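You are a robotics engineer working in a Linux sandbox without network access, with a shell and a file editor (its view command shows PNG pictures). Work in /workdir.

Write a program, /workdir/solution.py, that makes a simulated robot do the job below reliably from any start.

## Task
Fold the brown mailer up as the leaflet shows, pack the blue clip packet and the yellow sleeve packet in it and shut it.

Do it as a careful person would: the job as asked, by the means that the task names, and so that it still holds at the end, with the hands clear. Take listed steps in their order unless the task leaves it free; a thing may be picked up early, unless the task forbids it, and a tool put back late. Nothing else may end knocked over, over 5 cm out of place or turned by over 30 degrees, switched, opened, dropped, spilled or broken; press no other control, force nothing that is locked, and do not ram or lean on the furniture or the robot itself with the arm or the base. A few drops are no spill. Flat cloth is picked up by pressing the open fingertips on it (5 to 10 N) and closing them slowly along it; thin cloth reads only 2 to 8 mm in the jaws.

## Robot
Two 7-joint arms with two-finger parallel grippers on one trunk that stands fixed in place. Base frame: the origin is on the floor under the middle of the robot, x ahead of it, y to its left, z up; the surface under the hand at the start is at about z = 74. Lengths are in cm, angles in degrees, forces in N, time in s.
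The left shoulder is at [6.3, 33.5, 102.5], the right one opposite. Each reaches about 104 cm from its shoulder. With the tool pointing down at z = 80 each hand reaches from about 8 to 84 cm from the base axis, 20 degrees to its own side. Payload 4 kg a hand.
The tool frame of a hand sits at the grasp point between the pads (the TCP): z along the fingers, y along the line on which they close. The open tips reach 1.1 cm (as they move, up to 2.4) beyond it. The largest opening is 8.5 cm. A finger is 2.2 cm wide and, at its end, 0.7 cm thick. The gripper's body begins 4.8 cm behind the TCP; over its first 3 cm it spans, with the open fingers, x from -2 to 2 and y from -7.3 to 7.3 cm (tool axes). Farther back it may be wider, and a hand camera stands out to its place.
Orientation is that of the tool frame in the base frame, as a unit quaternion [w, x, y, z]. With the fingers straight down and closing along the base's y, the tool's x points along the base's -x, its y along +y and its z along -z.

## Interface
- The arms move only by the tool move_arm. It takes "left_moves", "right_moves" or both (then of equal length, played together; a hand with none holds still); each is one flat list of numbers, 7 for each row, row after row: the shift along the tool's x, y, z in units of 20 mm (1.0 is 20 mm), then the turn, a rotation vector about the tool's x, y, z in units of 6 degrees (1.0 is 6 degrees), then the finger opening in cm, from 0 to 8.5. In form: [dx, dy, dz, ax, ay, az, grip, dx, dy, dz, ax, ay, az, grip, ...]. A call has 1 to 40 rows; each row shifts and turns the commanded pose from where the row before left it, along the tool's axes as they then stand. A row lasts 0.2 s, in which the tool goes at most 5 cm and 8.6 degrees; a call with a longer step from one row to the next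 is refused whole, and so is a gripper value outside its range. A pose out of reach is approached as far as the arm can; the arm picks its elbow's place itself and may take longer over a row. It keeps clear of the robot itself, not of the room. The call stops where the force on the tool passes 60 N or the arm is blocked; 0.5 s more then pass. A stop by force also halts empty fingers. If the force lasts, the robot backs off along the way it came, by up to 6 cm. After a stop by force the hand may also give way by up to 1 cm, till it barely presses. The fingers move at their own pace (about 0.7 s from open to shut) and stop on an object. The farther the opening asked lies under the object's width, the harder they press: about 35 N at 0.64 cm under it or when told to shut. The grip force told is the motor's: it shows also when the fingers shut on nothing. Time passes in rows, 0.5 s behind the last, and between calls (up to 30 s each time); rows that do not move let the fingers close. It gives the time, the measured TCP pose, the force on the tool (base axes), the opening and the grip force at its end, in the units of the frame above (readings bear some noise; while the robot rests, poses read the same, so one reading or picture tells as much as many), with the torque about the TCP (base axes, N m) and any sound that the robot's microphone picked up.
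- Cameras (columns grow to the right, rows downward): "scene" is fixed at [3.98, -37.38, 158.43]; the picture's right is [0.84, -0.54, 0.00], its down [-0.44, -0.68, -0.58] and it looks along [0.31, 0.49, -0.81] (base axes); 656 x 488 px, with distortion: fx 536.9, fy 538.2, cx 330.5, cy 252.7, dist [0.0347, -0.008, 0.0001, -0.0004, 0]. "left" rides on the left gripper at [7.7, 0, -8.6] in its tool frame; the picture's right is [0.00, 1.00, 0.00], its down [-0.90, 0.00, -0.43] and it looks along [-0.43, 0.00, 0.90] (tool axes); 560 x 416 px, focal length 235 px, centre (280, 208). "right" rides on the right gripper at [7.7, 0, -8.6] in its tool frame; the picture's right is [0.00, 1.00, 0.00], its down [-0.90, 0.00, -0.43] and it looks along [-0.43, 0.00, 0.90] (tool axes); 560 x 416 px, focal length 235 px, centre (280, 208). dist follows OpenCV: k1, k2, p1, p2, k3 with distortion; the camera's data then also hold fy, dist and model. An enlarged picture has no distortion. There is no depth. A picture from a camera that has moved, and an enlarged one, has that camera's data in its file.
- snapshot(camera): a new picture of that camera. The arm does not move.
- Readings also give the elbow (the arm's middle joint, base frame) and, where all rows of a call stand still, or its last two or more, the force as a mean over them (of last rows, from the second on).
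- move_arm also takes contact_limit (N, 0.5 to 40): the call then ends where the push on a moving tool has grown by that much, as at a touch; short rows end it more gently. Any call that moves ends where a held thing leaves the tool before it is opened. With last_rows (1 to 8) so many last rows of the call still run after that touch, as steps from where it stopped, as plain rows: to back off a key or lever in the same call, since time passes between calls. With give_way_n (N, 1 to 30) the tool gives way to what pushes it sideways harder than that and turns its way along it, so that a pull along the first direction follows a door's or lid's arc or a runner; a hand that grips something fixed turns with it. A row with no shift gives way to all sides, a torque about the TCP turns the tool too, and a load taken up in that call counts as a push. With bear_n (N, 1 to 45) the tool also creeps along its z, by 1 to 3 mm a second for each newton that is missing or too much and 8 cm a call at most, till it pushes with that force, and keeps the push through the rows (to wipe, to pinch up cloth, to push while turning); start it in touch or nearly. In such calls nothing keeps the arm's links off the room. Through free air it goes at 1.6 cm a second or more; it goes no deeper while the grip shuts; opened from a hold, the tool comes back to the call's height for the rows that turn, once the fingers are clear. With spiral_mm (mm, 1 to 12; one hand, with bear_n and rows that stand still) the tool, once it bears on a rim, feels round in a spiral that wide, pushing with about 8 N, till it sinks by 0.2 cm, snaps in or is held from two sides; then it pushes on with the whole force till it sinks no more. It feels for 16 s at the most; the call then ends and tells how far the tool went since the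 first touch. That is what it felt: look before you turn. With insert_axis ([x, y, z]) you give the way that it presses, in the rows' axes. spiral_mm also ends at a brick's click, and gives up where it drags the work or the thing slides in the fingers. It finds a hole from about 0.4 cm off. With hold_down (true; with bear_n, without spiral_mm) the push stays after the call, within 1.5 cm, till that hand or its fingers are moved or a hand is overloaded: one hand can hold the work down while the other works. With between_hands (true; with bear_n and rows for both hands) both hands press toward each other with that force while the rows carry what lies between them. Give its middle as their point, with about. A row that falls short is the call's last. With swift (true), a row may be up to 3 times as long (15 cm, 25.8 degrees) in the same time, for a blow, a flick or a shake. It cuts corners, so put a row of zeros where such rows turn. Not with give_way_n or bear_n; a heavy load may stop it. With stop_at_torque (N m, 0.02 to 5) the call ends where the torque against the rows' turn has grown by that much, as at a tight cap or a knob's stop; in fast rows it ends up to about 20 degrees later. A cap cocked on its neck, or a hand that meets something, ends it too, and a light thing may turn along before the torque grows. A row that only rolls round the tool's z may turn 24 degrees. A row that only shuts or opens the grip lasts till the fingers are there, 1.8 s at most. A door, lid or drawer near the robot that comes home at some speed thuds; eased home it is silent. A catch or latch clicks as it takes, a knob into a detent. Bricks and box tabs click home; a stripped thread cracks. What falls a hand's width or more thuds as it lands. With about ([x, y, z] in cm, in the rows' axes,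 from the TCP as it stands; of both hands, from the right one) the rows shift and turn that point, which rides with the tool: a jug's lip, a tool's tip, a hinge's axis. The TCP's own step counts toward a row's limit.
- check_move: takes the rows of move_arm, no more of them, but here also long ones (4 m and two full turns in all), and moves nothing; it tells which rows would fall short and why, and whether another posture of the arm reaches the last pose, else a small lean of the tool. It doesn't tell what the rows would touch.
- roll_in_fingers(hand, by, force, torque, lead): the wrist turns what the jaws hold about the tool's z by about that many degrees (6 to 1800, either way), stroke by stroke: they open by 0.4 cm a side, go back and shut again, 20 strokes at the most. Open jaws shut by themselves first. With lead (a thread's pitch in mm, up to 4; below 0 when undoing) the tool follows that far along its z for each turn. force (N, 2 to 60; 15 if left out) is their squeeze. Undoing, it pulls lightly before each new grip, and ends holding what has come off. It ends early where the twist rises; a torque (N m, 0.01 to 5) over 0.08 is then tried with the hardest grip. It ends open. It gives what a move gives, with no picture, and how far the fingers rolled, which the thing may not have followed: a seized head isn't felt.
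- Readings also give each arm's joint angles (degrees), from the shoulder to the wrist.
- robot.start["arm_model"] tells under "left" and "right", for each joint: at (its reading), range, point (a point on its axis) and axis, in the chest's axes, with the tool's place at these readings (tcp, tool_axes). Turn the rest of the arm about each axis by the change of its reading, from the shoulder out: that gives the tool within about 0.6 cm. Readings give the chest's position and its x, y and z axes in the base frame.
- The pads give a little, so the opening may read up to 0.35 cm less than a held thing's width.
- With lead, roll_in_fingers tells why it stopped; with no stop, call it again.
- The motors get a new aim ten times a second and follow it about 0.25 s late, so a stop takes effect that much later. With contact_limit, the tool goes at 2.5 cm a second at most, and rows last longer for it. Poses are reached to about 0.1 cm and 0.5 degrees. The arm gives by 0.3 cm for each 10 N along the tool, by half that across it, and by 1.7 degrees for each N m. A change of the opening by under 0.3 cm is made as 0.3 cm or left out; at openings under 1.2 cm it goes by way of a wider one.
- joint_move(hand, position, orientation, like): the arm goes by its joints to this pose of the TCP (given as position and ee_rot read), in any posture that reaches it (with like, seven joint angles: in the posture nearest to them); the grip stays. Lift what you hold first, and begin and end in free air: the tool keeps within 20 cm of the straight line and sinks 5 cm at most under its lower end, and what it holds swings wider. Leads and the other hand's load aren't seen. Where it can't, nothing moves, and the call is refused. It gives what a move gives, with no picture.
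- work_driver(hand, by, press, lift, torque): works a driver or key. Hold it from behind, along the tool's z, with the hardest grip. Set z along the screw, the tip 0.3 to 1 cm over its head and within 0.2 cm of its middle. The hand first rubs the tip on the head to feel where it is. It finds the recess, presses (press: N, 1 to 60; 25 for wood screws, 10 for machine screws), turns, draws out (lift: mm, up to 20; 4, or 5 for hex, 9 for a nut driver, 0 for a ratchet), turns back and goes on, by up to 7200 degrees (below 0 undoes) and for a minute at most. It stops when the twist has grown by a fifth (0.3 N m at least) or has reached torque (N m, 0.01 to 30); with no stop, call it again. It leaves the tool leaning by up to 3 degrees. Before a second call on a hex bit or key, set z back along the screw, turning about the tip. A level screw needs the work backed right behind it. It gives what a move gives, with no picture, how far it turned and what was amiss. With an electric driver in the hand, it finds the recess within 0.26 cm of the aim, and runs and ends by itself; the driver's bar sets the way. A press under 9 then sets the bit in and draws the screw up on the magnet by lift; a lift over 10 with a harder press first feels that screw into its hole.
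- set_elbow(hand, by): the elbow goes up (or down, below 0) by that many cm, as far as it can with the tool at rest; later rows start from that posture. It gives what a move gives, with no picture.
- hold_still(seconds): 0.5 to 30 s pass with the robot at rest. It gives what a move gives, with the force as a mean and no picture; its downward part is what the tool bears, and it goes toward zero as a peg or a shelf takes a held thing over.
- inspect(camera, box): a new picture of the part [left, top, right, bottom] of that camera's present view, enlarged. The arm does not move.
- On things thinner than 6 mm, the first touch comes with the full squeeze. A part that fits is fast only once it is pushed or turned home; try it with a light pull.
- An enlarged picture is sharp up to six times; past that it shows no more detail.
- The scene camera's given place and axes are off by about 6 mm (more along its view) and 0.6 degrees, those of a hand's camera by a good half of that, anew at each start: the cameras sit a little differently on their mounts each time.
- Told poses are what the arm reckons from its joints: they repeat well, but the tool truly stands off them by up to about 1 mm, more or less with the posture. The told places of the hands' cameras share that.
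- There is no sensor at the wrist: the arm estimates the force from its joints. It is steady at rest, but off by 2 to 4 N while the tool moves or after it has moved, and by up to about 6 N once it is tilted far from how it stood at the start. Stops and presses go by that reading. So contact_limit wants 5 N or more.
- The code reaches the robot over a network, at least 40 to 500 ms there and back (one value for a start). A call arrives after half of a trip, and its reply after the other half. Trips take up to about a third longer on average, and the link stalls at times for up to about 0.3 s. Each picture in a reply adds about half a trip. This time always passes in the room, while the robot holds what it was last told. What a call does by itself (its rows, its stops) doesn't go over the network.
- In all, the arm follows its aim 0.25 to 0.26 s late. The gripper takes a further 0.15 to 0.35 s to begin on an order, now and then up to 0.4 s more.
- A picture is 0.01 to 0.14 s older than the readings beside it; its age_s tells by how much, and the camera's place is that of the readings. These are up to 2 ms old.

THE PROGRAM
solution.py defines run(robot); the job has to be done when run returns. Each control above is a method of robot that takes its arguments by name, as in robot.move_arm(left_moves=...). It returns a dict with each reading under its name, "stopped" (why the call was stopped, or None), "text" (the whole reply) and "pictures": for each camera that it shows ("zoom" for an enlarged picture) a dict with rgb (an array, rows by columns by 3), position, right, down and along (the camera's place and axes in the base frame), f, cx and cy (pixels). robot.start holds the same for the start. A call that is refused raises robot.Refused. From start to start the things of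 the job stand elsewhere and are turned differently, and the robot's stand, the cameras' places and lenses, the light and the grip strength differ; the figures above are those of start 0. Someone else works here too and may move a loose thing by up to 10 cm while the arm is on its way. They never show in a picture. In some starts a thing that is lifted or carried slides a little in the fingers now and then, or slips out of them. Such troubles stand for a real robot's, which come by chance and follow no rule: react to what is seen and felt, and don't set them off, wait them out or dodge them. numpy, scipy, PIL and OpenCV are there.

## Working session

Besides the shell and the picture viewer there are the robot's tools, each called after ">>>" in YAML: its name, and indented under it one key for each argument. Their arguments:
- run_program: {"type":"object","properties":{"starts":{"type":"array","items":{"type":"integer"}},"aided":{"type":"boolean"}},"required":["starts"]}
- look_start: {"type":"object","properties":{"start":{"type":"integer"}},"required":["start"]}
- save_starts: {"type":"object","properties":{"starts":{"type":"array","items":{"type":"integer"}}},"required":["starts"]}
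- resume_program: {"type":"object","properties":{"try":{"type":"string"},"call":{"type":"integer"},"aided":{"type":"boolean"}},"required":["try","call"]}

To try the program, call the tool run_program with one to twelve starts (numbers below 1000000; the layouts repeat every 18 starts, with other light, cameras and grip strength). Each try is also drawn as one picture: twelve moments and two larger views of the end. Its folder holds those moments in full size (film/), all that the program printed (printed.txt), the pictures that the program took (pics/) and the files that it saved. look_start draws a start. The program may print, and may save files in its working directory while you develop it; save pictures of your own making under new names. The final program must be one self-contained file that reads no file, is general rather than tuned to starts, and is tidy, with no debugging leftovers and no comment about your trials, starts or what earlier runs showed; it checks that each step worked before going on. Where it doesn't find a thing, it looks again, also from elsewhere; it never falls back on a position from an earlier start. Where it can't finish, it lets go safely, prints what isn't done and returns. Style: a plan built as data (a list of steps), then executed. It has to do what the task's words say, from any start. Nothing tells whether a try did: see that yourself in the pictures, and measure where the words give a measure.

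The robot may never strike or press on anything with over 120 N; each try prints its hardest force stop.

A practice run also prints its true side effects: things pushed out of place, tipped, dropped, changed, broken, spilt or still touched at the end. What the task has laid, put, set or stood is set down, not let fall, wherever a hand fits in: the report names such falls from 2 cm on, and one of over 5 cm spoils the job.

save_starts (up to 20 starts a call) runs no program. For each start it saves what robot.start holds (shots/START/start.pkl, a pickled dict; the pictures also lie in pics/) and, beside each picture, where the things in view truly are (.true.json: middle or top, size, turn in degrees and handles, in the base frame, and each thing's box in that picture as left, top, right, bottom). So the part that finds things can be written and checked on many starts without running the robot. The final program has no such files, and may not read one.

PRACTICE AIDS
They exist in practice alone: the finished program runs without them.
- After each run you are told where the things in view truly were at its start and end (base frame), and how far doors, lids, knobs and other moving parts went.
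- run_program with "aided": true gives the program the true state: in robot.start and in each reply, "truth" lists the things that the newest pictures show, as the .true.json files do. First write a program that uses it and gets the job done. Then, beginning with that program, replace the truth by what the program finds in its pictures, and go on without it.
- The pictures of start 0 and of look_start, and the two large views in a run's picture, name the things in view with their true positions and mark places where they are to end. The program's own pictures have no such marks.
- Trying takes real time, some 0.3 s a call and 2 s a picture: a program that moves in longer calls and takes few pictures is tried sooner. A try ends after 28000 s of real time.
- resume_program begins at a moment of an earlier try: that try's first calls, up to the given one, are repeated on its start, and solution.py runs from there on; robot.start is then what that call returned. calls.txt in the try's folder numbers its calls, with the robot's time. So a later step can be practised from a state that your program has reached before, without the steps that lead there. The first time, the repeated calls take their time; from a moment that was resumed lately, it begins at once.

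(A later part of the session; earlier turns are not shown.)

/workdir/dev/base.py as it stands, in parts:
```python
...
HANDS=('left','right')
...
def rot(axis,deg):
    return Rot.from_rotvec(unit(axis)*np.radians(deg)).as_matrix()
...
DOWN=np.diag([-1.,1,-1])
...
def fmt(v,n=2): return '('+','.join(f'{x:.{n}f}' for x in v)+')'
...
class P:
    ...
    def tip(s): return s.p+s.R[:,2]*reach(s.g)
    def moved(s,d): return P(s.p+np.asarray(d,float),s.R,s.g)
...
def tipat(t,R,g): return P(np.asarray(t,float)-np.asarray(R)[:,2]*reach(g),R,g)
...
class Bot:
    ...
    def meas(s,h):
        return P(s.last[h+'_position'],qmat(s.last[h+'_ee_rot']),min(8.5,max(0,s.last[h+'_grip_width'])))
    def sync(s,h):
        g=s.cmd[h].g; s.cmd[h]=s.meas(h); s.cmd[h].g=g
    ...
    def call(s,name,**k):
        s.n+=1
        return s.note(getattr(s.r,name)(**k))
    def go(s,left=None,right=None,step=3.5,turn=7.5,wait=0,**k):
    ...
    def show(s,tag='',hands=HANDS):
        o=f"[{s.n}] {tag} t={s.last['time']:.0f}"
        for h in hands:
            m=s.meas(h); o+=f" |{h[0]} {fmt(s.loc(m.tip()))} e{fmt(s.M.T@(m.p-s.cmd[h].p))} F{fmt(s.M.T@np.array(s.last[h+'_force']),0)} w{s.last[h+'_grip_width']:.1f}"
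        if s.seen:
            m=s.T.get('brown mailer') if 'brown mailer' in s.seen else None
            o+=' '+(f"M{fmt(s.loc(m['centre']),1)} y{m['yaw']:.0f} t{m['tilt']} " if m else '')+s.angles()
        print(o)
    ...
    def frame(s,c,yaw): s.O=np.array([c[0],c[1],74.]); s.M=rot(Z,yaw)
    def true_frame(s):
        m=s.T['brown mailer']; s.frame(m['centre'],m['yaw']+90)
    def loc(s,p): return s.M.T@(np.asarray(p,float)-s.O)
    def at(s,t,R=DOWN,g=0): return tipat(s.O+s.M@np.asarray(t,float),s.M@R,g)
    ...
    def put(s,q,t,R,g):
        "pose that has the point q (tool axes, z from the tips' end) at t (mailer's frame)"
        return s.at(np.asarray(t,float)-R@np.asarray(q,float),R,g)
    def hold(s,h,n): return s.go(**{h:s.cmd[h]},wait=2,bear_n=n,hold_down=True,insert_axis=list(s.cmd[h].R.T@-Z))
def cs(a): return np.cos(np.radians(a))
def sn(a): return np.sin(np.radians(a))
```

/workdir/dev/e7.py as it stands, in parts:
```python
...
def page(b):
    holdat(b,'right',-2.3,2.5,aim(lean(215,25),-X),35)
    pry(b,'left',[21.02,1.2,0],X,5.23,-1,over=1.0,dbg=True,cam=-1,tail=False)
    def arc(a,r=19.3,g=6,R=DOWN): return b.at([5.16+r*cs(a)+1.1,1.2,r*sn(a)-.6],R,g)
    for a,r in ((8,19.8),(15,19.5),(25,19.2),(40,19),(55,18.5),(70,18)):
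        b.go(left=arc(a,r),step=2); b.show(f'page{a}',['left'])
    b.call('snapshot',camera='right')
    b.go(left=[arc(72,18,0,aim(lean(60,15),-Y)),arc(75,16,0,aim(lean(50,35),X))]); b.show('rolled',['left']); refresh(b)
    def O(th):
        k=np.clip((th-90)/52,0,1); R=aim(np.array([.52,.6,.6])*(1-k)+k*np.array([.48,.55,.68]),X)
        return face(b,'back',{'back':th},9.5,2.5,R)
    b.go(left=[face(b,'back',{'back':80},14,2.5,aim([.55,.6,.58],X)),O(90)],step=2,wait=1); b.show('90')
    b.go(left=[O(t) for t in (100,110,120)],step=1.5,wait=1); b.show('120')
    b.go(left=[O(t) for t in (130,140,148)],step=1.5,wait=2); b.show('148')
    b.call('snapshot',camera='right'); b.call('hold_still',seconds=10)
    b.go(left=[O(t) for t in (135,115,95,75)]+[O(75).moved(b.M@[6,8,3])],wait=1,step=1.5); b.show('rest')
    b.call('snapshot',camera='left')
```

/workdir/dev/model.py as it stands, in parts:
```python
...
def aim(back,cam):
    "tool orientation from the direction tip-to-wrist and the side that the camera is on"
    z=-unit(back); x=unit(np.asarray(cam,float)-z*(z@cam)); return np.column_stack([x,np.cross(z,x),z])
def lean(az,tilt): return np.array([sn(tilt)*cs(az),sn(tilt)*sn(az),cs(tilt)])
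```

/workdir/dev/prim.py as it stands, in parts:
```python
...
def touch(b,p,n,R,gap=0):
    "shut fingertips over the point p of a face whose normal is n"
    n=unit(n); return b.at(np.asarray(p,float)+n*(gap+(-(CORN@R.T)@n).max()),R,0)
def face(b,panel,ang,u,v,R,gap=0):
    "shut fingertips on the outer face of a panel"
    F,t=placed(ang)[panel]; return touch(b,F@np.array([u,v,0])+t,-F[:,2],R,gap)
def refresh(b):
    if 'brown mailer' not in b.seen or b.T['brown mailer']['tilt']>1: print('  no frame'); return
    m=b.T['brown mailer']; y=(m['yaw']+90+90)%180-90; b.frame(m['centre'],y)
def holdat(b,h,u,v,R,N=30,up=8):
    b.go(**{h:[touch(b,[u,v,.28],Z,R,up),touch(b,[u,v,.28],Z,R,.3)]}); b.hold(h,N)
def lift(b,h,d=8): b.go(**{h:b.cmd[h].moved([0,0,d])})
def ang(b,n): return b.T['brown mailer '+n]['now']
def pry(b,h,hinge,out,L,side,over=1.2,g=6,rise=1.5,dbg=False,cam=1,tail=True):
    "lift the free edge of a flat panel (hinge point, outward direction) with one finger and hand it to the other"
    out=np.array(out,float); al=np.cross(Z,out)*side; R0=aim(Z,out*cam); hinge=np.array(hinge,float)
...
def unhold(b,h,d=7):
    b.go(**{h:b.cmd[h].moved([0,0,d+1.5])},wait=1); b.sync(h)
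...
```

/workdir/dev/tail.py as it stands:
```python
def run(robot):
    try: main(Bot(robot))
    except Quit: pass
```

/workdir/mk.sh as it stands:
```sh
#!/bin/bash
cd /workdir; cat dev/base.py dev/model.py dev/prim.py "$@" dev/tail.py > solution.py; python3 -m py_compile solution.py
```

View /workdir/tmp/m.png

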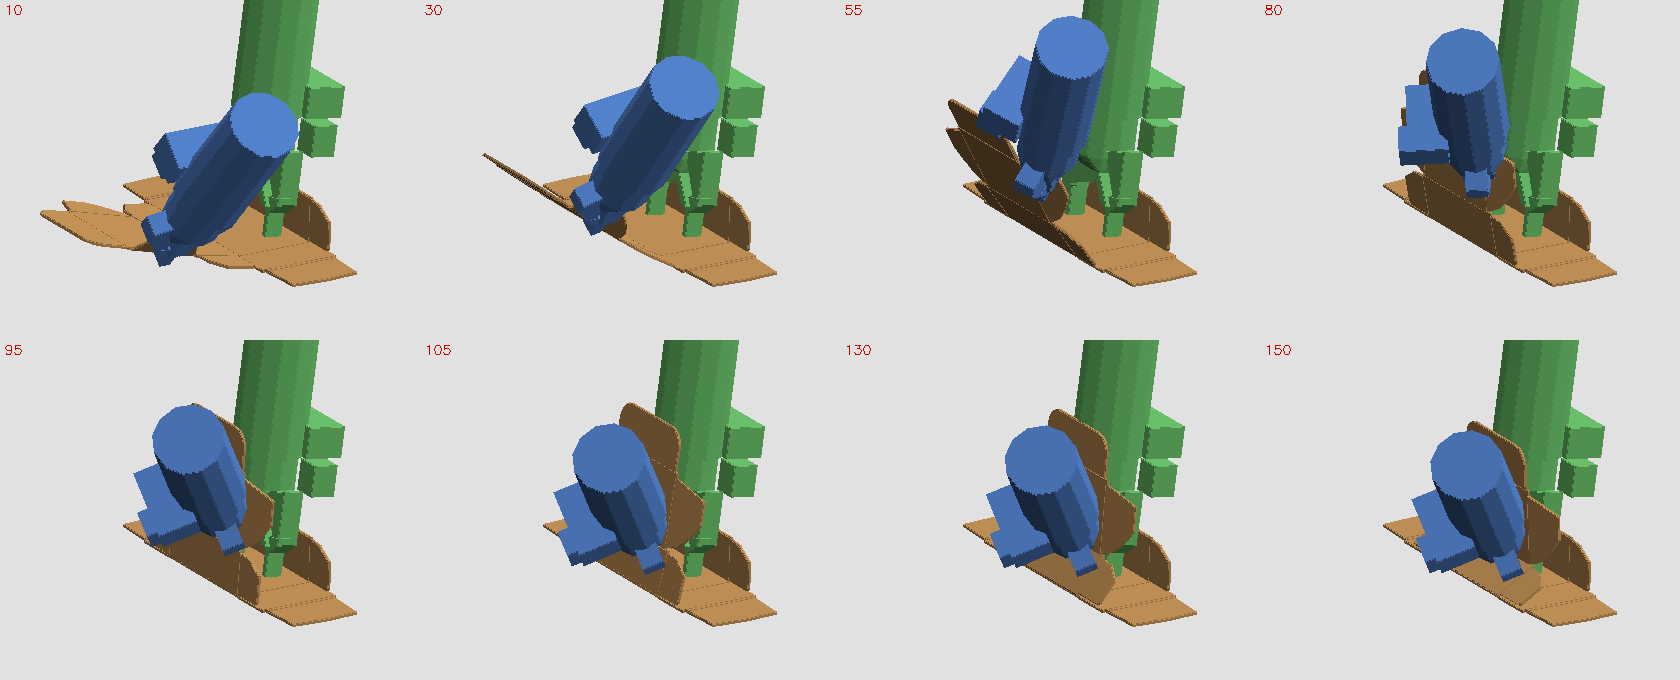

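```bash
cd /workdir; cat > dev/f1.py <<'E'
def blend(R0,R1,k): return R0@Rot.from_rotvec(Rot.from_matrix(R0.T@R1).as_rotvec()*np.clip(k,0,1)).as_matrix()
def holdopen(b,h,u,v,R,N=35,g=8.5,up=9):
    p=touch(b,[u,v,.28],Z,R,.3); p=tipat(p.tip(),p.R,g)
    b.go(**{h:[p.moved([0,0,up]),p]}); b.hold(h,N)
def gp(p,g): return tipat(p.tip(),p.R,g)
def front(b):
    holdopen(b,'left',2.7,0,aim(lean(0,20),X))
    pry(b,'right',[-5.16,0,0],-X,5.89,-1)
    q=[-1.1,0,0]
    def arc(a,g,v=0,r=4.7): return b.put(q,[-5.16-r*cs(a)-.14*sn(a),v,.14+r*sn(a)-.14*cs(a)],rot(Y,-np.clip(a-15,0,40))@DOWN,g)
    def O(a): return gp(face(b,'front',{'front':a},-9.7,0,aim(lean(180,np.interp(a,[90,150],[40,20])),-X)),6)
    b.go(right=[arc(a,6) for a in (45,55,65,75)]+[O(a) for a in (90,105,120,135,145,155)],wait=2); b.show('over')
    b.call('hold_still',seconds=8)
    b.go(right=[O(a) for a in (140,120,100,80,65)]+[O(65).moved([0,0,10])]); b.show('rest')
    unhold(b,'left',10); refresh(b)
def back(b):
    b.go(left=b.at([15,14,14],aim(Z,-Y),0))
    holdopen(b,'right',-1.9,0,aim(lean(180,8),-X)); refresh(b)
    def W(v,z,l): return b.put([1.1,0,0],[17.1,v,z],aim(lean(90,l),-Y),0)
    b.go(left=[W(13.5,3,0),W(13.5,.6,0),W(13.3,-.1,0)],step=2)
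    b.go(left=[W(11.9,-.1,0),W(11.8,1,0)],step=.5,wait=1); b.show('up',['left'])
    b.go(left=[W(11.6,1.2,20),W(10.8,1.5,35)],step=.6,turn=5,wait=1); b.show('lean',['left'])
    b.go(left=[W(9.4,1.9,45)],step=.8,wait=1); b.show('in',['left'])
    def Rw(th): return blend(aim(lean(90,45),Z),aim([.5,.6,.62],X),(th-30)/65)
    def O(th,lid,w,u,v):
        return face(b,'wingL' if v>7.7 else 'lid' if u>11.06 else 'back',{'back':th,'lid':lid,'wingL':w},u,v,Rw(th))
    for k in ((15,5,40,17,9.3),(30,8,40,17,9.3),(45,8,35,16.7,9.2),(60,8,25,16.3,9),(80,5,20,15.5,8),(95,0,20,13,6.5),(105,-5,20,10,5.5),(130,-35,20,9.8,5)):
        b.go(left=O(*k),step=2); b.show(str(k[0]),['left'])
    b.go(left=[O(t,0,0,9.8,4.5) for t in (142,155)],step=1,wait=2); b.show('over')
    b.call('snapshot',camera='scene'); b.call('hold_still',seconds=8)
    b.go(left=[O(t,0,0,9.8,4.5) for t in (140,120,100,80,65)]+[O(65,0,0,9.8,4.5).moved(b.M@[3,10,8])],step=2); b.show('rest')
    unhold(b,'right',12); b.show('free'); refresh(b)
E
cat > dev/m.py <<'E'
def main(b):
    b.true_frame(); front(b); back(b)
E
./mk.sh dev/f1.py dev/m.py
```

```text
(no output)
```

>>> run_program:
  starts: [10]
  aided: true

```text
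start 10: the program ran to its end; ended at 81 s after 30 calls; force stops 0; side effects: none; picture: runs/023_start10/film.png
truly, at the start (base frame, cm): brown mailer middle [39.0, 18.6, 74.1], turned -91.0 degrees; blue clip packet middle [45.9, -17.6, 76.2], turned -109.0 degrees; brown mailer inside top [39.4, 18.6, 74.3], turned -91.0 degrees; yellow sleeve packet middle [37.4, -14.7, 76.2], turned -109.0 degrees; brown mailer left lid wing middle [55.2, 28.3, 74.1], turned to 0.0 degrees (shut 90.0, open 0.0); brown mailer left back ear middle [47.1, 29.3, 74.1], turned to 0.0 degrees (shut 90.0, open 0.0); spares work board middle [40.7, -15.8, 74.7], turned -109.0 degrees; brown mailer left wall top middle [39.2, 33.7, 74.1], turned to -0.0 degrees (shut 90.0, open 0.0); brown mailer left inner wall middle [39.3, 36.9, 74.1], turned to -0.0 degrees (shut 90.0, open 0.0); brown mailer left outer wall middle [39.2, 30.4, 74.1], turned to -0.0 degrees (shut 90.0, open 0.0); brown mailer lid middle [55.1, 18.4, 74.1], turned to -0.0 degrees (shut 90.0, open 0.0); brown mailer back wall middle [47.2, 18.5, 74.1], turned to -0.0 degrees (shut 90.0, open 0.0); brown mailer tuck flap middle [62.7, 18.3, 74.1], turned to -0.0 degrees (shut 90.0, open 0.0); brown mailer left front ear middle [31.2, 29.5, 74.1], turned to -0.0 degrees (shut 90.0, open 0.0); brown mailer right inner wall middle [38.8, 0.4, 74.1], turned to -0.0 degrees (shut 90.0, open 0.0); brown mailer right wall top middle [38.8, 3.6, 74.1], turned to -0.0 degrees (shut 90.0, open 0.0)
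truly, at the end (base frame, cm): brown mailer middle [39.8, 18.4, 74.2], turned -94.0 degrees; blue clip packet middle [45.9, -17.6, 76.2], turned -109.0 degrees; brown mailer inside top [40.2, 18.4, 74.3], turned -94.0 degrees; yellow sleeve packet middle [37.4, -14.7, 76.2], turned -109.0 degrees; brown mailer front wall middle [31.7, 18.9, 74.2], turned to 0.1 degrees (shut 90.0, open 0.0); brown mailer back wall middle [47.9, 17.8, 74.2], turned to 0.1 degrees (shut 90.0, open 0.0); brown mailer left outer wall middle [40.6, 30.2, 74.2], turned to 0.6 degrees (shut 90.0, open 0.0); brown mailer left front ear middle [32.5, 29.7, 74.2], turned to 0.0 degrees (shut 90.0, open 0.0); brown mailer right outer wall middle [39.0, 6.6, 74.2], turned to 0.5 degrees (shut 90.0, open 0.0); brown mailer right front ear middle [31.1, 8.2, 74.2], turned to 0.1 degrees (shut 90.0, open 0.0); brown mailer left back ear middle [48.4, 28.6, 74.2], turned to 0.1 degrees (shut 90.0, open 0.0); brown mailer left lid wing middle [56.5, 27.1, 74.2], turned to 2.5 degrees (shut 90.0, open 0.0); brown mailer right back ear middle [47.0, 7.1, 74.2], turned to 0.4 degrees (shut 90.0, open 0.0); brown mailer left wall top middle [40.8, 33.4, 74.2], turned to -0.0 degrees (shut 90.0, open 0.0); brown mailer right wall top middle [38.7, 3.3, 74.2], turned to -0.1 degrees (shut 90.0, open 0.0); brown mailer left inner wall middle [41.0, 36.6, 74.2], turned to -0.0 degrees (shut 90.0, open 0.0)
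truly, parts that move: brown mailer left lid wing turns from 90 (shut) to 0 (open) degrees: 0 at the start, 0 to 17 on the way, 2.5 at the end; brown mailer left back ear turns from 90 (shut) to 0 (open) degrees: 0 at the start, 0 to 0.1 on the way, 0.1 at the end; brown mailer left wall top turns from 90 (shut) to 0 (open) degrees: -0 at the start, -0 to -0 on the way, -0 at the end; brown mailer left inner wall turns from 90 (shut) to 0 (open) degrees: -0 at the start, -0 to -0 on the way, -0 at the end; brown mailer left outer wall turns from 90 (shut) to 0 (open) degrees: -0 at the start, -0 to 0.9 on the way, 0.6 at the end; brown mailer lid turns from 90 (shut) to 0 (open) degrees: -0 at the start, -0.1 to -0 on the way, -0.1 at the end; brown mailer back wall turns from 90 (shut) to 0 (open) degrees: -0 at the start, -0 to 0.3 on the way, 0.1 at the end; brown mailer tuck flap turns from 90 (shut) to 0 (open) degrees: -0 at the start, -0 to -0 on the way, 0 at the end
[7] over t=24 |l (3.07,-0.18,0.47) e(0.37,-0.20,-0.06) F(-3,-3,34) w8.7 |r (-1.16,0.04,2.31) e(-0.01,0.04,0.02) F(0,0,1) w6.1 M(0.5,0.0,0.1) y-91 t0 LOW=1 ROW=1
[9] rest t=36 |l (3.07,-0.18,0.47) e(0.37,-0.20,-0.06) F(-3,-3,34) w8.7 |r (-8.14,0.08,13.72) e(0.04,0.08,-0.05) F(-0,1,0) w6.1 M(0.5,0.0,0.1) y-91 t0 LOW=1 ROW=1
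  STOP 10 stopped in row 3 (left hand): the held thing left the tool; the commanded pose is now the 
[15] up t=50 |l (17.19,13.43,1.04) e(0.08,0.49,0.04) F(1,4,-1) w0.0 M(0.1,-0.1,0.1) y-92 t0 LLW=11 LOW=1 ROW=1
[16] lean t=52 |l (17.46,12.57,1.02) e(0.33,0.85,0.16) F(6,9,3) w0.0 M(0.2,-0.2,0.1) y-93 t0 LLW=17 LOW=1 ROW=1
[17] in t=53 |l (17.11,10.18,1.24) e(0.01,0.00,0.12) F(2,-3,1) w0.0 M(0.3,-0.3,0.1) y-94 t0 LLW=2 LOW=1 ROW=1
[18] 15 t=55 |l (16.43,9.83,3.75) e(-0.03,0.02,0.08) F(0,-2,0) w0.0 M(0.3,-0.3,0.1) y-94 t0 LLW=2 LOW=1 ROW=1
[19] 30 t=56 |l (14.94,9.86,6.76) e(-0.07,0.01,0.07) F(2,-3,0) w0.0 M(0.3,-0.3,0.1) y-94 t0 LLW=2 LOW=1 ROW=1
[20] 45 t=57 |l (12.91,9.69,8.80) e(0.02,0.02,0.11) F(2,-3,1) w0.0 M(0.3,-0.3,0.1) y-94 t0 LLW=2 LOW=1 ROW=1
[21] 60 t=59 |l (10.37,9.29,10.09) e(-0.00,0.01,0.10) F(1,-3,1) w0.0 M(0.3,-0.3,0.1) y-94 t0 LLW=2 LOW=1 ROW=1
[22] 80 t=60 |l (7.65,8.40,10.38) e(0.03,-0.00,0.10) F(-1,-4,0) w0.0 M(0.3,-0.2,0.1) y-94 t0 LLW=2 LOW=1 ROW=1
[23] 95 t=62 |l (5.50,6.51,8.09) e(-0.06,0.00,0.04) F(2,-4,2) w0.0 M(0.3,-0.2,0.1) y-94 t0 LLW=2 LOW=1 ROW=1
[24] 105 t=63 |l (4.88,5.49,5.12) e(-0.07,-0.01,0.02) F(2,-2,2) w0.0 M(0.3,-0.2,0.1) y-94 t0 LLW=2 LOW=1 ROW=1
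[25] 130 t=64 |l (2.94,4.99,4.36) e(0.05,-0.01,0.08) F(-0,-2,1) w0.0 M(0.3,-0.2,0.1) y-94 t0 LLW=2 LOW=1 ROW=1
[26] over t=66 |l (1.22,4.50,2.67) e(-0.01,-0.00,0.01) F(1,-2,0) w0.0 |r (-1.62,0.25,0.30) e(0.17,0.10,-0.07) F(-2,-7,33) w8.7 M(0.3,-0.2,0.1) y-94 t0 LLW=2 LOW=1 ROW=1
[29] rest t=80 |l (11.32,14.52,11.83) e(0.01,0.02,0.04) F(-0,-4,2) w0.0 |r (-1.60,0.29,0.30) e(0.19,0.14,-0.07) F(-3,-7,35) w8.7 M(0.3,-0.2,0.1) y-94 t0 LLW=2 LOW=1 ROW=0
  STOP 30 stopped in row 3 (right hand): the held thing left the tool; the commanded pose is now the
[30] free t=81 |l (11.33,14.53,11.80) e(0.03,0.02,0.01) F(0,-4,2) w0.0 |r (-1.83,-0.03,5.76) e(0.00,0.00,0.00) F(-0,-1,0) w8.5 M(0.3,-0.2,0.2) y-94 t0 LLW=2 LOW=1 ROW=0
```

```bash
cd /workdir; cat >> dev/f1.py <<'E'
def prytest(b,over,rise,g=6,yaw=8,down=-.15,step=.6):
    h='right'; out=-X; al=Y; R0=aim(Z,out); hinge=np.array([-5.16,0,0]); L=5.89; side=-1
    s=np.sign(R0[:,1]@al); A=[-1.1,s*(g/2+.7),0]; B=[-1.1,-s*(g/2+.7),0]
    def R(yaw,roll,back=0): return rot(np.cross(Z,out),back)@rot(Z,yaw*side)@rot(out,roll*side)@R0
    def edge(z,o): return hinge+out*(np.sqrt(L*L-max(z,0)**2)-o)+Z*z
    def a(z,o,roll): return b.put(A,edge(z,o)+al*(g/2+.7),R(yaw,roll),g)
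    roll=np.degrees(np.arcsin((rise-.1)/(g+1.4)))
    def rep(t):
        m=b.meas(h); pa=b.loc(m.tip()+m.R@A); pb=b.loc(m.tip()+m.R@B); w=ang(b,'front wall'); c=b.loc(b.T['brown mailer']['centre'])
        print(f"  {t} A{fmt(pa)} B{fmt(pb)} edge u{c[0]-5.16-5.89*cs(w):.2f} z{5.89*sn(w):.2f} fw{w:.1f} F{fmt(b.M.T@np.array(b.last[h+'_force']),0)}")
    print('over',over,'rise',rise,'down',down,'step',step)
    b.go(**{h:[a(0,-.9,0).moved([0,0,3]),a(0,-.9,0).moved([0,0,.6]),a(down,-.7,0)]},step=2)
    b.go(**{h:[a(down,over,0)]},step=.6); rep('push')
    b.go(**{h:[a(rise*.4,over,roll*.4),a(rise,over,roll)]},step=step); rep('up  ')
    b.go(**{h:b.put(B,edge(rise,over)-al*(g/2+.7)-Z*(rise-.1),R(-yaw,roll),g)},turn=4); rep('B in')
    b.go(**{h:[b.cmd[h].moved([-2.5,0,0]),b.cmd[h].moved([-2.5,0,3])]}); refresh(b)
E
cat > dev/m.py <<'E'
def main(b):
    b.true_frame()
    b.go(left=b.at([2,0,22],aim(Z,X),8.5),right=b.at([-14,-12,16],DOWN,6)); b.call('snapshot',camera='left'); print(len(b.seen))
    holdopen(b,'left',2.7,0,aim(lean(0,20),X)); refresh(b)
    prytest(b,1.2,1.5); prytest(b,1.2,.9); prytest(b,.7,.9); prytest(b,1.2,.9,down=-.4); prytest(b,1.8,.9); prytest(b,1.2,.9,step=.15)
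E
./mk.sh dev/f1.py dev/m.py
```

```text
(no output)
```

>>> run_program:
  starts: [10]
  aided: true

```text
start 10: the program ran to its end; ended at 58 s after 34 calls; force stops 0; side effects: mailer is still touched; picture: runs/024_start10/film.png
truly, at the start (base frame, cm): brown mailer middle [39.0, 18.6, 74.1], turned -91.0 degrees; blue clip packet middle [45.9, -17.6, 76.2], turned -109.0 degrees; brown mailer inside top [39.4, 18.6, 74.3], turned -91.0 degrees; yellow sleeve packet middle [37.4, -14.7, 76.2], turned -109.0 degrees; brown mailer left lid wing middle [55.2, 28.3, 74.1], turned to 0.0 degrees (shut 90.0, open 0.0); brown mailer left back ear middle [47.1, 29.3, 74.1], turned to 0.0 degrees (shut 90.0, open 0.0); spares work board middle [40.7, -15.8, 74.7], turned -109.0 degrees; brown mailer left wall top middle [39.2, 33.7, 74.1], turned to -0.0 degrees (shut 90.0, open 0.0); brown mailer left inner wall middle [39.3, 36.9, 74.1], turned to -0.0 degrees (shut 90.0, open 0.0); brown mailer left outer wall middle [39.2, 30.4, 74.1], turned to -0.0 degrees (shut 90.0, open 0.0); brown mailer lid middle [55.1, 18.4, 74.1], turned to -0.0 degrees (shut 90.0, open 0.0); brown mailer back wall middle [47.2, 18.5, 74.1], turned to -0.0 degrees (shut 90.0, open 0.0); brown mailer tuck flap middle [62.7, 18.3, 74.1], turned to -0.0 degrees (shut 90.0, open 0.0); brown mailer left front ear middle [31.2, 29.5, 74.1], turned to -0.0 degrees (shut 90.0, open 0.0); brown mailer right inner wall middle [38.8, 0.4, 74.1], turned to -0.0 degrees (shut 90.0, open 0.0); brown mailer right wall top middle [38.8, 3.6, 74.1], turned to -0.0 degrees (shut 90.0, open 0.0)
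truly, at the end (base frame, cm): brown mailer middle [39.8, 18.5, 74.1], turned -90.0 degrees; blue clip packet middle [45.9, -17.6, 76.2], turned -109.0 degrees; brown mailer inside top [40.2, 18.5, 74.3], turned -90.0 degrees; yellow sleeve packet middle [37.4, -14.7, 76.2], turned -109.0 degrees; brown mailer back wall middle [47.9, 18.4, 74.1], turned to 0.1 degrees (shut 90.0, open 0.0); brown mailer front wall middle [31.7, 18.6, 74.2], turned to 0.3 degrees (shut 90.0, open 0.0); brown mailer right back ear middle [47.7, 7.7, 74.2], turned to 0.1 degrees (shut 90.0, open 0.0); brown mailer left back ear middle [47.8, 29.2, 74.2], turned to 0.1 degrees (shut 90.0, open 0.0); brown mailer right outer wall middle [39.7, 6.7, 74.2], turned to 0.0 degrees (shut 90.0, open 0.0); brown mailer left outer wall middle [39.9, 30.3, 74.2], turned to 0.1 degrees (shut 90.0, open 0.0); brown mailer right front ear middle [31.8, 7.8, 74.2], turned to -0.0 degrees (shut 90.0, open 0.0); brown mailer lid middle [55.8, 18.4, 74.2], turned to -0.0 degrees (shut 90.0, open 0.0); brown mailer left front ear middle [31.9, 29.3, 74.2], turned to 0.0 degrees (shut 90.0, open 0.0); brown mailer right wall top middle [39.7, 3.4, 74.2], turned to -0.0 degrees (shut 90.0, open 0.0); brown mailer left wall top middle [39.9, 33.6, 74.2], turned to -0.0 degrees (shut 90.0, open 0.0); brown mailer right lid wing middle [55.8, 8.5, 74.2], turned to -0.0 degrees (shut 90.0, open 0.0)
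truly, parts that move: brown mailer left lid wing turns from 90 (shut) to 0 (open) degrees: 0 at the start, 0 to 0 on the way, 0 at the end; brown mailer left back ear turns from 90 (shut) to 0 (open) degrees: 0 at the start, 0 to 0.1 on the way, 0.1 at the end; brown mailer left wall top turns from 90 (shut) to 0 (open) degrees: -0 at the start, -0 to -0 on the way, -0 at the end; brown mailer left inner wall turns from 90 (shut) to 0 (open) degrees: -0 at the start, -0 to -0 on the way, -0 at the end; brown mailer left outer wall turns from 90 (shut) to 0 (open) degrees: -0 at the start, -0 to 0.1 on the way, 0.1 at the end; brown mailer lid turns from 90 (shut) to 0 (open) degrees: -0 at the start, -0 to -0 on the way, -0 at the end; brown mailer back wall turns from 90 (shut) to 0 (open) degrees: -0 at the start, -0 to 0.1 on the way, 0.1 at the end; brown mailer tuck flap turns from 90 (shut) to 0 (open) degrees: -0 at the start, -0 to -0 on the way, -0 at the end
16
over 1.2 rise 1.5 down -0.15 step 0.6
  push A(-10.84,3.85,0.03) B(-11.77,-3.49,0.03) edge u-10.95 z-0.00 fw-0.0 F(-12,-1,6)
  up   A(-10.63,3.78,1.31) B(-11.53,-3.44,-0.05) edge u-10.73 z1.17 fw11.5 F(-11,1,-0)
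  B in A(-11.53,3.52,1.38) B(-10.55,-3.68,-0.03) edge u-10.64 z1.13 fw11.1 F(-10,1,1)
over 1.2 rise 0.9 down -0.15 step 0.6
  push A(-10.92,3.84,0.01) B(-11.83,-3.50,0.03) edge u-11.05 z-0.00 fw-0.0 F(-14,-2,7)
  up   A(-10.80,3.84,0.76) B(-11.73,-3.46,-0.00) edge u-10.91 z0.68 fw6.6 F(-12,1,1)
  B in A(-11.80,3.67,0.76) B(-10.81,-3.62,-0.03) edge u-10.91 z0.71 fw6.9 F(-11,1,1)
over 0.7 rise 0.9 down -0.15 step 0.6
  push A(-10.92,3.83,0.02) B(-11.88,-3.51,0.02) edge u-11.05 z0.02 fw0.2 F(-8,-1,5)
  up   A(-10.86,3.81,0.75) B(-11.81,-3.49,-0.01) edge u-11.01 z0.69 fw6.7 F(-7,1,0)
  B in A(-11.96,3.67,0.79) B(-10.95,-3.62,-0.01) edge u-11.04 z0.39 fw3.8 F(-7,-0,0)
over 1.2 rise 0.9 down -0.4 step 0.6
  push A(-10.90,4.12,0.01) B(-11.84,-3.22,0.03) edge u-11.05 z0.07 fw0.7 F(-14,-2,11)
  up   A(-10.83,4.11,0.75) B(-11.73,-3.20,-0.01) edge u-10.90 z0.76 fw7.4 F(-10,3,-0)
  B in A(-11.85,3.92,0.78) B(-10.84,-3.37,-0.02) edge u-10.90 z0.80 fw7.8 F(-11,2,1)
over 1.8 rise 0.9 down -0.15 step 0.6
  push A(-10.81,4.18,-0.01) B(-11.67,-3.17,0.01) edge u-10.95 z0.01 fw0.1 F(-17,-1,6)
  up   A(-10.70,4.14,0.71) B(-11.53,-3.18,-0.02) edge u-10.91 z0.68 fw6.6 F(-18,2,2)
  B in A(-11.65,3.88,0.73) B(-10.69,-3.42,-0.04) edge u-10.71 z0.71 fw6.9 F(-18,-1,4)
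over 1.2 rise 0.9 down -0.15 step 0.15
  push A(-10.95,4.08,-0.03) B(-11.84,-3.27,0.01) edge u-11.05 z0.02 fw0.2 F(-13,-1,6)
  up   A(-10.88,4.06,0.72) B(-11.76,-3.25,-0.03) edge u-11.01 z0.70 fw6.8 F(-13,1,2)
  B in A(-11.94,3.92,0.79) B(-10.94,-3.37,0.00) edge u-11.01 z0.71 fw6.9 F(-14,2,0)
```

```bash
cd /workdir; cat > dev/f1.py <<'E'
def blend(R0,R1,k): return R0@Rot.from_rotvec(Rot.from_matrix(R0.T@R1).as_rotvec()*np.clip(k,0,1)).as_matrix()
def holdopen(b,h,u,v,R,N=40,g=8.5,up=9):
    p=touch(b,[u,v,.28],Z,R,.3); p=tipat(p.tip(),p.R,g)
    b.go(**{h:[p.moved([0,0,up]),p]}); b.hold(h,N)
def unhold(b,h,d=7):
    p=b.meas(h); b.go(**{h:b.cmd[h].moved([0,0,2.5])},wait=1); b.sync(h); b.go(**{h:b.cmd[h].moved([0,0,d])})
def gp(p,g): return tipat(p.tip(),p.R,g)
def pry2(b,h,edge,out,side,cam,g,rise,over,end,yaw=8,dbg=False):
    "edge: middle of the free edge; side: +1 if finger A is on the left seen from the panel; cam +1 camera outward"
    out=np.array(out,float); al=np.cross(Z,out)*side; R0=aim(Z,out*cam); edge=np.array(edge,float); w=g/2+.7
    s=np.sign(R0[:,1]@al); A=[-1.1*cam,s*w,0]; B=[-1.1*cam,-s*w,0]
    roll=np.degrees(np.arcsin((rise-.15)/(2*w)))
    def R(y,r,back=0): return rot(np.cross(Z,out),back)@rot(Z,y*side)@rot(out,r*side)@R0
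    def a(o,z,r): return b.put(A,edge-out*o+Z*z+al*w,R(yaw,r),g)
    def c(o,z,r,back,y=-yaw): return b.put(B,edge-out*o+Z*z-al*w*cs(roll),R(y,r,back),g)
    def seg(tag,ps,**k):
        b.go(**{h:ps},**k)
        if dbg: b.show(tag,[h])
    b.go(**{h:[a(-.9,4,0),a(-.9,.6,0),a(-.7,-.2,0)]},step=2)
    seg('A up',[a(over,-.2,0),a(over,rise*.4,roll*.4),a(over+.1,rise,roll)],step=.6,turn=5)
    seg('B in',[c(over+.1,.15,roll,0)],turn=5)
    seg('lean',[c(over+.3,.85,roll*.5,15),c(over*.6+.9,1.45,0,30)],step=.6,turn=4)
    seg('under',[c(*end,0,45,0)],step=.8,turn=5)
def front(b):
    holdopen(b,'left',2.7,0,aim(lean(0,20),X))
    pry2(b,'right',[-11.05,0,0],-X,-1,1,6,1.1,1.6,(2.6,2.6),dbg=True)
    def O(a): return gp(face(b,'front',{'front':a},-9.7,0,aim(lean(180,np.interp(a,[90,150],[42,20])),-X)),6)
    b.go(right=[O(a) for a in (60,75,90,105,120,135,145,155)],wait=2,step=1.5); b.show('over')
    b.call('hold_still',seconds=8)
    b.go(right=[O(a) for a in (140,120,100,80,65)]+[O(65).moved([0,0,10])]); b.show('rest')
    unhold(b,'left',10); refresh(b)
def back(b):
    b.go(left=b.at([15,14,14],aim(Z,-Y),1.2))
    holdopen(b,'right',-1.9,0,aim(lean(180,8),-X)); refresh(b)
    pry2(b,'left',[17.07,12.62,0],Y,1,-1,1.2,.85,1.3,(3.1,1.9),yaw=10,dbg=True)
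    def Rw(th): return blend(aim(lean(90,45),Z),aim([.5,.6,.62],X),(th-30)/65)
    def O(th,lid,w,u,v):
        return face(b,'wingL' if v>7.7 else 'lid' if u>11.06 else 'back',{'back':th,'lid':lid,'wingL':w},u,v,Rw(th))
    for k in ((15,5,40,17,9.3),(30,8,40,17,9.3),(45,8,35,16.7,9.2),(60,8,25,16.3,9),(80,5,20,15.5,8),(95,0,20,13,6.5),(105,-5,20,10,5.5),(130,-35,20,9.8,5)):
        b.go(left=O(*k),step=2); b.show(str(k[0]),['left'])
    b.go(left=[O(t,0,0,9.8,4.5) for t in (142,155)],step=1,wait=2); b.show('over')
    b.call('hold_still',seconds=8)
    b.go(left=[O(t,0,0,9.8,4.5) for t in (140,120,100,80,65)]+[O(65,0,0,9.8,4.5).moved(b.M@[3,10,8])],step=2); b.show('rest')
    unhold(b,'right',12); b.show('free'); refresh(b)
E
cat > dev/m.py <<'E'
def main(b):
    b.true_frame()
    b.go(left=b.at([2,0,22],aim(Z,X),8.5),right=b.at([-14,-12,16],DOWN,6)); b.call('snapshot',camera='left')
    front(b); back(b)
E
./mk.sh dev/f1.py dev/m.py
```

```text
(no output)
```

>>> run_program:
  starts: [10]
  aided: true

```text
start 10: the program ran to its end; ended at 87 s after 35 calls; force stops 0; side effects: none; picture: runs/025_start10/film.png
truly, at the start (base frame, cm): brown mailer middle [39.0, 18.6, 74.1], turned -91.0 degrees; blue clip packet middle [45.9, -17.6, 76.2], turned -109.0 degrees; brown mailer inside top [39.4, 18.6, 74.3], turned -91.0 degrees; yellow sleeve packet middle [37.4, -14.7, 76.2], turned -109.0 degrees; brown mailer left lid wing middle [55.2, 28.3, 74.1], turned to 0.0 degrees (shut 90.0, open 0.0); brown mailer left back ear middle [47.1, 29.3, 74.1], turned to 0.0 degrees (shut 90.0, open 0.0); spares work board middle [40.7, -15.8, 74.7], turned -109.0 degrees; brown mailer left wall top middle [39.2, 33.7, 74.1],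 turned to -0.0 degrees (shut 90.0, open 0.0); brown mailer left inner wall middle [39.3, 36.9, 74.1], turned to -0.0 degrees (shut 90.0, open 0.0); brown mailer left outer wall middle [39.2, 30.4, 74.1], turned to -0.0 degrees (shut 90.0, open 0.0); brown mailer lid middle [55.1, 18.4, 74.1], turned to -0.0 degrees (shut 90.0, open 0.0); brown mailer back wall middle [47.2, 18.5, 74.1], turned to -0.0 degrees (shut 90.0, open 0.0); brown mailer tuck flap middle [62.7, 18.3, 74.1], turned to -0.0 degrees (shut 90.0, open 0.0); brown mailer left front ear middle [31.2, 29.5, 74.1], turned to -0.0 degrees (shut 90.0, open 0.0); brown mailer right inner wall middle [38.8, 0.4, 74.1], turned to -0.0 degrees (shut 90.0, open 0.0); brown mailer right wall top middle [38.8, 3.6, 74.1], turned to -0.0 degrees (shut 90.0, open 0.0)
truly, at the end (base frame, cm): brown mailer middle [39.7, 18.6, 74.2], turned -93.0 degrees; blue clip packet middle [45.9, -17.6, 76.2], turned -109.0 degrees; brown mailer inside top [40.1, 18.5, 74.3], turned -93.0 degrees; yellow sleeve packet middle [37.4, -14.7, 76.2], turned -109.0 degrees; brown mailer front wall middle [34.4, 18.8, 77.1], turned to 87.0 degrees (shut 90.0, open 0.0); brown mailer left back ear middle [48.1, 29.0, 74.2], turned to 0.1 degrees (shut 90.0, open 0.0); brown mailer left front ear middle [34.4, 29.5, 76.9], turned to -12.8 degrees (shut 90.0, open 0.0); brown mailer left lid wing middle [56.2, 27.7, 74.2], turned to 0.0 degrees (shut 90.0, open 0.0); brown mailer right front ear middle [33.4, 8.1, 76.9], turned to -12.8 degrees (shut 90.0, open 0.0); brown mailer back wall middle [47.8, 18.2, 74.2], turned to 0.0 degrees (shut 90.0, open 0.0); brown mailer left wall top middle [40.3, 33.6, 74.2], turned to -0.1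 degrees (shut 90.0, open 0.0); brown mailer left inner wall middle [40.5, 36.8, 74.2], turned to -0.0 degrees (shut 90.0, open 0.0); brown mailer left outer wall middle [40.2, 30.4, 74.2], turned to 0.6 degrees (shut 90.0, open 0.0); brown mailer right outer wall middle [39.2, 6.8, 74.2], turned to 0.1 degrees (shut 90.0, open 0.0); brown mailer right back ear middle [47.2, 7.5, 74.2], turned to 0.1 degrees (shut 90.0, open 0.0); brown mailer right wall top middle [39.0, 3.5, 74.2], turned to -0.0 degrees (shut 90.0, open 0.0)
truly, parts that move: brown mailer left lid wing turns from 90 (shut) to 0 (open) degrees: 0 at the start, 0 to 0 on the way, 0 at the end; brown mailer left back ear turns from 90 (shut) to 0 (open) degrees: 0 at the start, 0 to 0.1 on the way, 0.1 at the end; brown mailer left wall top turns from 90 (shut) to 0 (open) degrees: -0 at the start, -0.1 to -0 on the way, -0.1 at the end; brown mailer left inner wall turns from 90 (shut) to 0 (open) degrees: -0 at the start, -0 to -0 on the way, -0 at the end; brown mailer left outer wall turns from 90 (shut) to 0 (open) degrees: -0 at the start, -0 to 0.9 on the way, 0.6 at the end; brown mailer lid turns from 90 (shut) to 0 (open) degrees: -0 at the start, -0.1 to -0 on the way, -0 at the end; brown mailer back wall turns from 90 (shut) to 0 (open) degrees: -0 at the start, -0 to 0.4 on the way, 0 at the end; brown mailer tuck flap turns from 90 (shut) to 0 (open) degrees: -0 at the start, -0 to -0 on the way, 0 at the end
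5,-0,-1) w6.1 M(0.4,0.0,0.1) y-91 t0 FW=33
[10] over t=24 |l (3.13,-0.15,0.52) e(0.40,-0.08,-0.03) F(-3,-1,40) w8.6 |r (-1.61,0.12,2.73) e(-0.48,0.12,0.46) F(-9,-1,9) w6.0 M(0.4,0.0,0.1) y-91 t0 FW=146 LFE=-24 RFE=-24
[12] rest t=36 |l (3.16,-0.16,0.52) e(0.43,-0.09,-0.03) F(-3,-1,40) w8.6 |r (-8.08,0.02,13.69) e(0.06,0.03,-0.04) F(0,1,0) w5.9 M(0.5,0.0,0.1) y-91 t0 FW=87 LFE=-13 RFE=-13
[19] A up t=52 |l (16.89,12.49,0.56) e(0.07,-0.03,0.06) F(-1,-2,2) w1.1 M(0.2,-0.1,0.1) y-93 t0 FW=87 LFE=-13 LOW=1 RFE=-13
[20] B in t=53 |l (17.31,12.54,0.56) e(0.02,0.02,0.06) F(1,-2,2) w1.1 M(0.2,-0.1,0.1) y-93 t0 FW=87 LFE=-13 LOW=1 RFE=-13
[21] lean t=57 |l (17.21,11.91,0.80) e(-0.02,-0.16,0.00) F(2,-3,1) w1.1 M(0.2,-0.1,0.1) y-93 t0 FW=87 LFE=-13 LOW=1 RFE=-13
[22] under t=58 |l (17.15,10.20,1.13) e(0.13,-0.09,0.01) F(2,-3,1) w1.1 M(0.2,-0.1,0.1) y-93 t0 FW=87 LFE=-13 LOW=1 RFE=-13
[23] 15 t=60 |l (16.47,9.65,3.64) e(0.01,-0.16,-0.04) F(1,-1,0) w0.0 M(0.2,-0.1,0.1) y-93 t0 FW=87 LFE=-13 LOW=1 RFE=-13
[24] 30 t=61 |l (15.02,9.78,6.66) e(0.03,-0.08,-0.03) F(1,-3,0) w0.0 M(0.2,-0.1,0.1) y-93 t0 FW=87 LFE=-13 LOW=1 RFE=-13
[25] 45 t=62 |l (12.82,9.54,8.65) e(-0.05,-0.12,-0.05) F(1,-2,1) w0.0 M(0.2,-0.1,0.1) y-93 t0 FW=87 LFE=-13 LOW=1 RFE=-13
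[26] 60 t=64 |l (10.35,9.17,9.98) e(-0.01,-0.11,-0.01) F(-0,-2,0) w0.0 M(0.2,-0.1,0.1) y-93 t0 FW=87 LFE=-13 LOW=1 RFE=-13
[27] 80 t=65 |l (7.63,8.32,10.19) e(0.01,-0.08,-0.09) F(0,-3,0) w0.0 M(0.2,-0.1,0.1) y-93 t0 FW=87 LFE=-13 LOW=1 RFE=-13
[28] 95 t=67 |l (5.58,6.41,8.05) e(0.01,-0.10,0.00) F(1,-3,0) w0.0 M(0.2,-0.1,0.1) y-93 t0 FW=87 LFE=-13 LOW=1 RFE=-13
[29] 105 t=68 |l (4.92,5.33,5.09) e(-0.02,-0.18,-0.01) F(0,-3,0) w0.0 M(0.2,-0.1,0.1) y-93 t0 FW=87 LFE=-13 LOW=1 RFE=-13
[30] 130 t=69 |l (2.79,4.91,4.25) e(-0.09,-0.09,-0.03) F(2,-5,-0) w0.0 M(0.2,-0.1,0.1) y-93 t0 FW=87 LFE=-13 LOW=1 RFE=-13
[31] over t=71 |l (1.20,4.39,2.62) e(-0.01,-0.11,-0.05) F(1,-3,-1) w0.0 |r (-1.56,0.27,0.28) e(0.23,0.13,-0.08) F(-3,-7,39) w8.7 M(0.2,0.0,0.1) y-93 t0 FW=87 LFE=-13 LOW=1 RFE=-13
[33] rest t=84 |l (11.30,14.39,11.77) e(-0.02,-0.10,-0.02) F(1,-4,-0) w0.0 |r (-1.54,0.29,0.29) e(0.25,0.15,-0.07) F(-2,-7,39) w8.7 M(0.3,0.0,0.1) y-93 t0 FW=87 LFE=-13 LOW=1 RFE=-13
  STOP 34 stopped in row 2 (right hand): the held thing left the tool; the commanded pose is now the
[35] free t=86 |l (11.33,14.39,11.70) e(0.01,-0.10,-0.10) F(0,-4,0) w0.0 |r (-1.76,0.05,12.44) e(0.00,0.00,-0.01) F(1,0,0) w8.5 M(0.2,0.0,0.2) y-93 t0 FW=87 LFE=-13 LOW=1 RFE=-13
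```

```bash
cd /workdir; sed -n 13,21p runs/025_start10/calls.txt | cut -c1-150
python3 - <<'E'
import re
s=open('/workdir/dev/prim.py').read()
s=s.replace("""    m=b.T['brown mailer']; y=(m['yaw']+90+90)%180-90; b.frame(m['centre'],y)
""","""    m=b.T['brown mailer']; y=(m['yaw']+90+90)%180-90
    for n in ('inner wall','wall top','outer wall'):
        l,r=('brown mailer %s %s'%(s,n) for s in HANDS)
        if l in b.seen and r in b.seen:
            d=np.array(b.T[l]['centre'])-b.T[r]['centre']; y=np.degrees(np.arctan2(-d[0],d[1])); break
    b.frame(m['centre'],y); b.yaw=y
""")
open('/workdir/dev/prim.py','w').write(s)
s=open('/workdir/dev/f1.py').read()
s=s.replace("""        b.go(**{h:ps},**k)
        if dbg: b.show(tag,[h])
""","""        if dbg==2:
            for p in ps: b.go(**{h:p},**k); b.show(tag,[h])
            return
        b.go(**{h:ps},**k)
        if dbg: b.show(tag,[h])
""")
open('/workdir/dev/f1.py','w').write(s)
E
cat > dev/m.py <<'E'
def main(b):
    b.true_frame(); refresh(b); b.cmd['left'].g=1.2; print(b.yaw)
    b.call('snapshot',camera='left')
    pry2(b,'left',[17.07,12.62,0],Y,1,-1,1.2,.85,1.3,(3.1,1.9),yaw=10,dbg=2)
    refresh(b); print(b.yaw)
E
./mk.sh dev/f1.py dev/m.py
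```

```text
13 36.6 s move_arm
14 38.0 s move_arm
15 41.3 s move_arm
16 44.4 s move_arm
17 45.8 s move_arm
18 48.4 s move_arm
19 51.6 s move_arm
20 53.1 s move_arm
21 56.7 s move_arm
```

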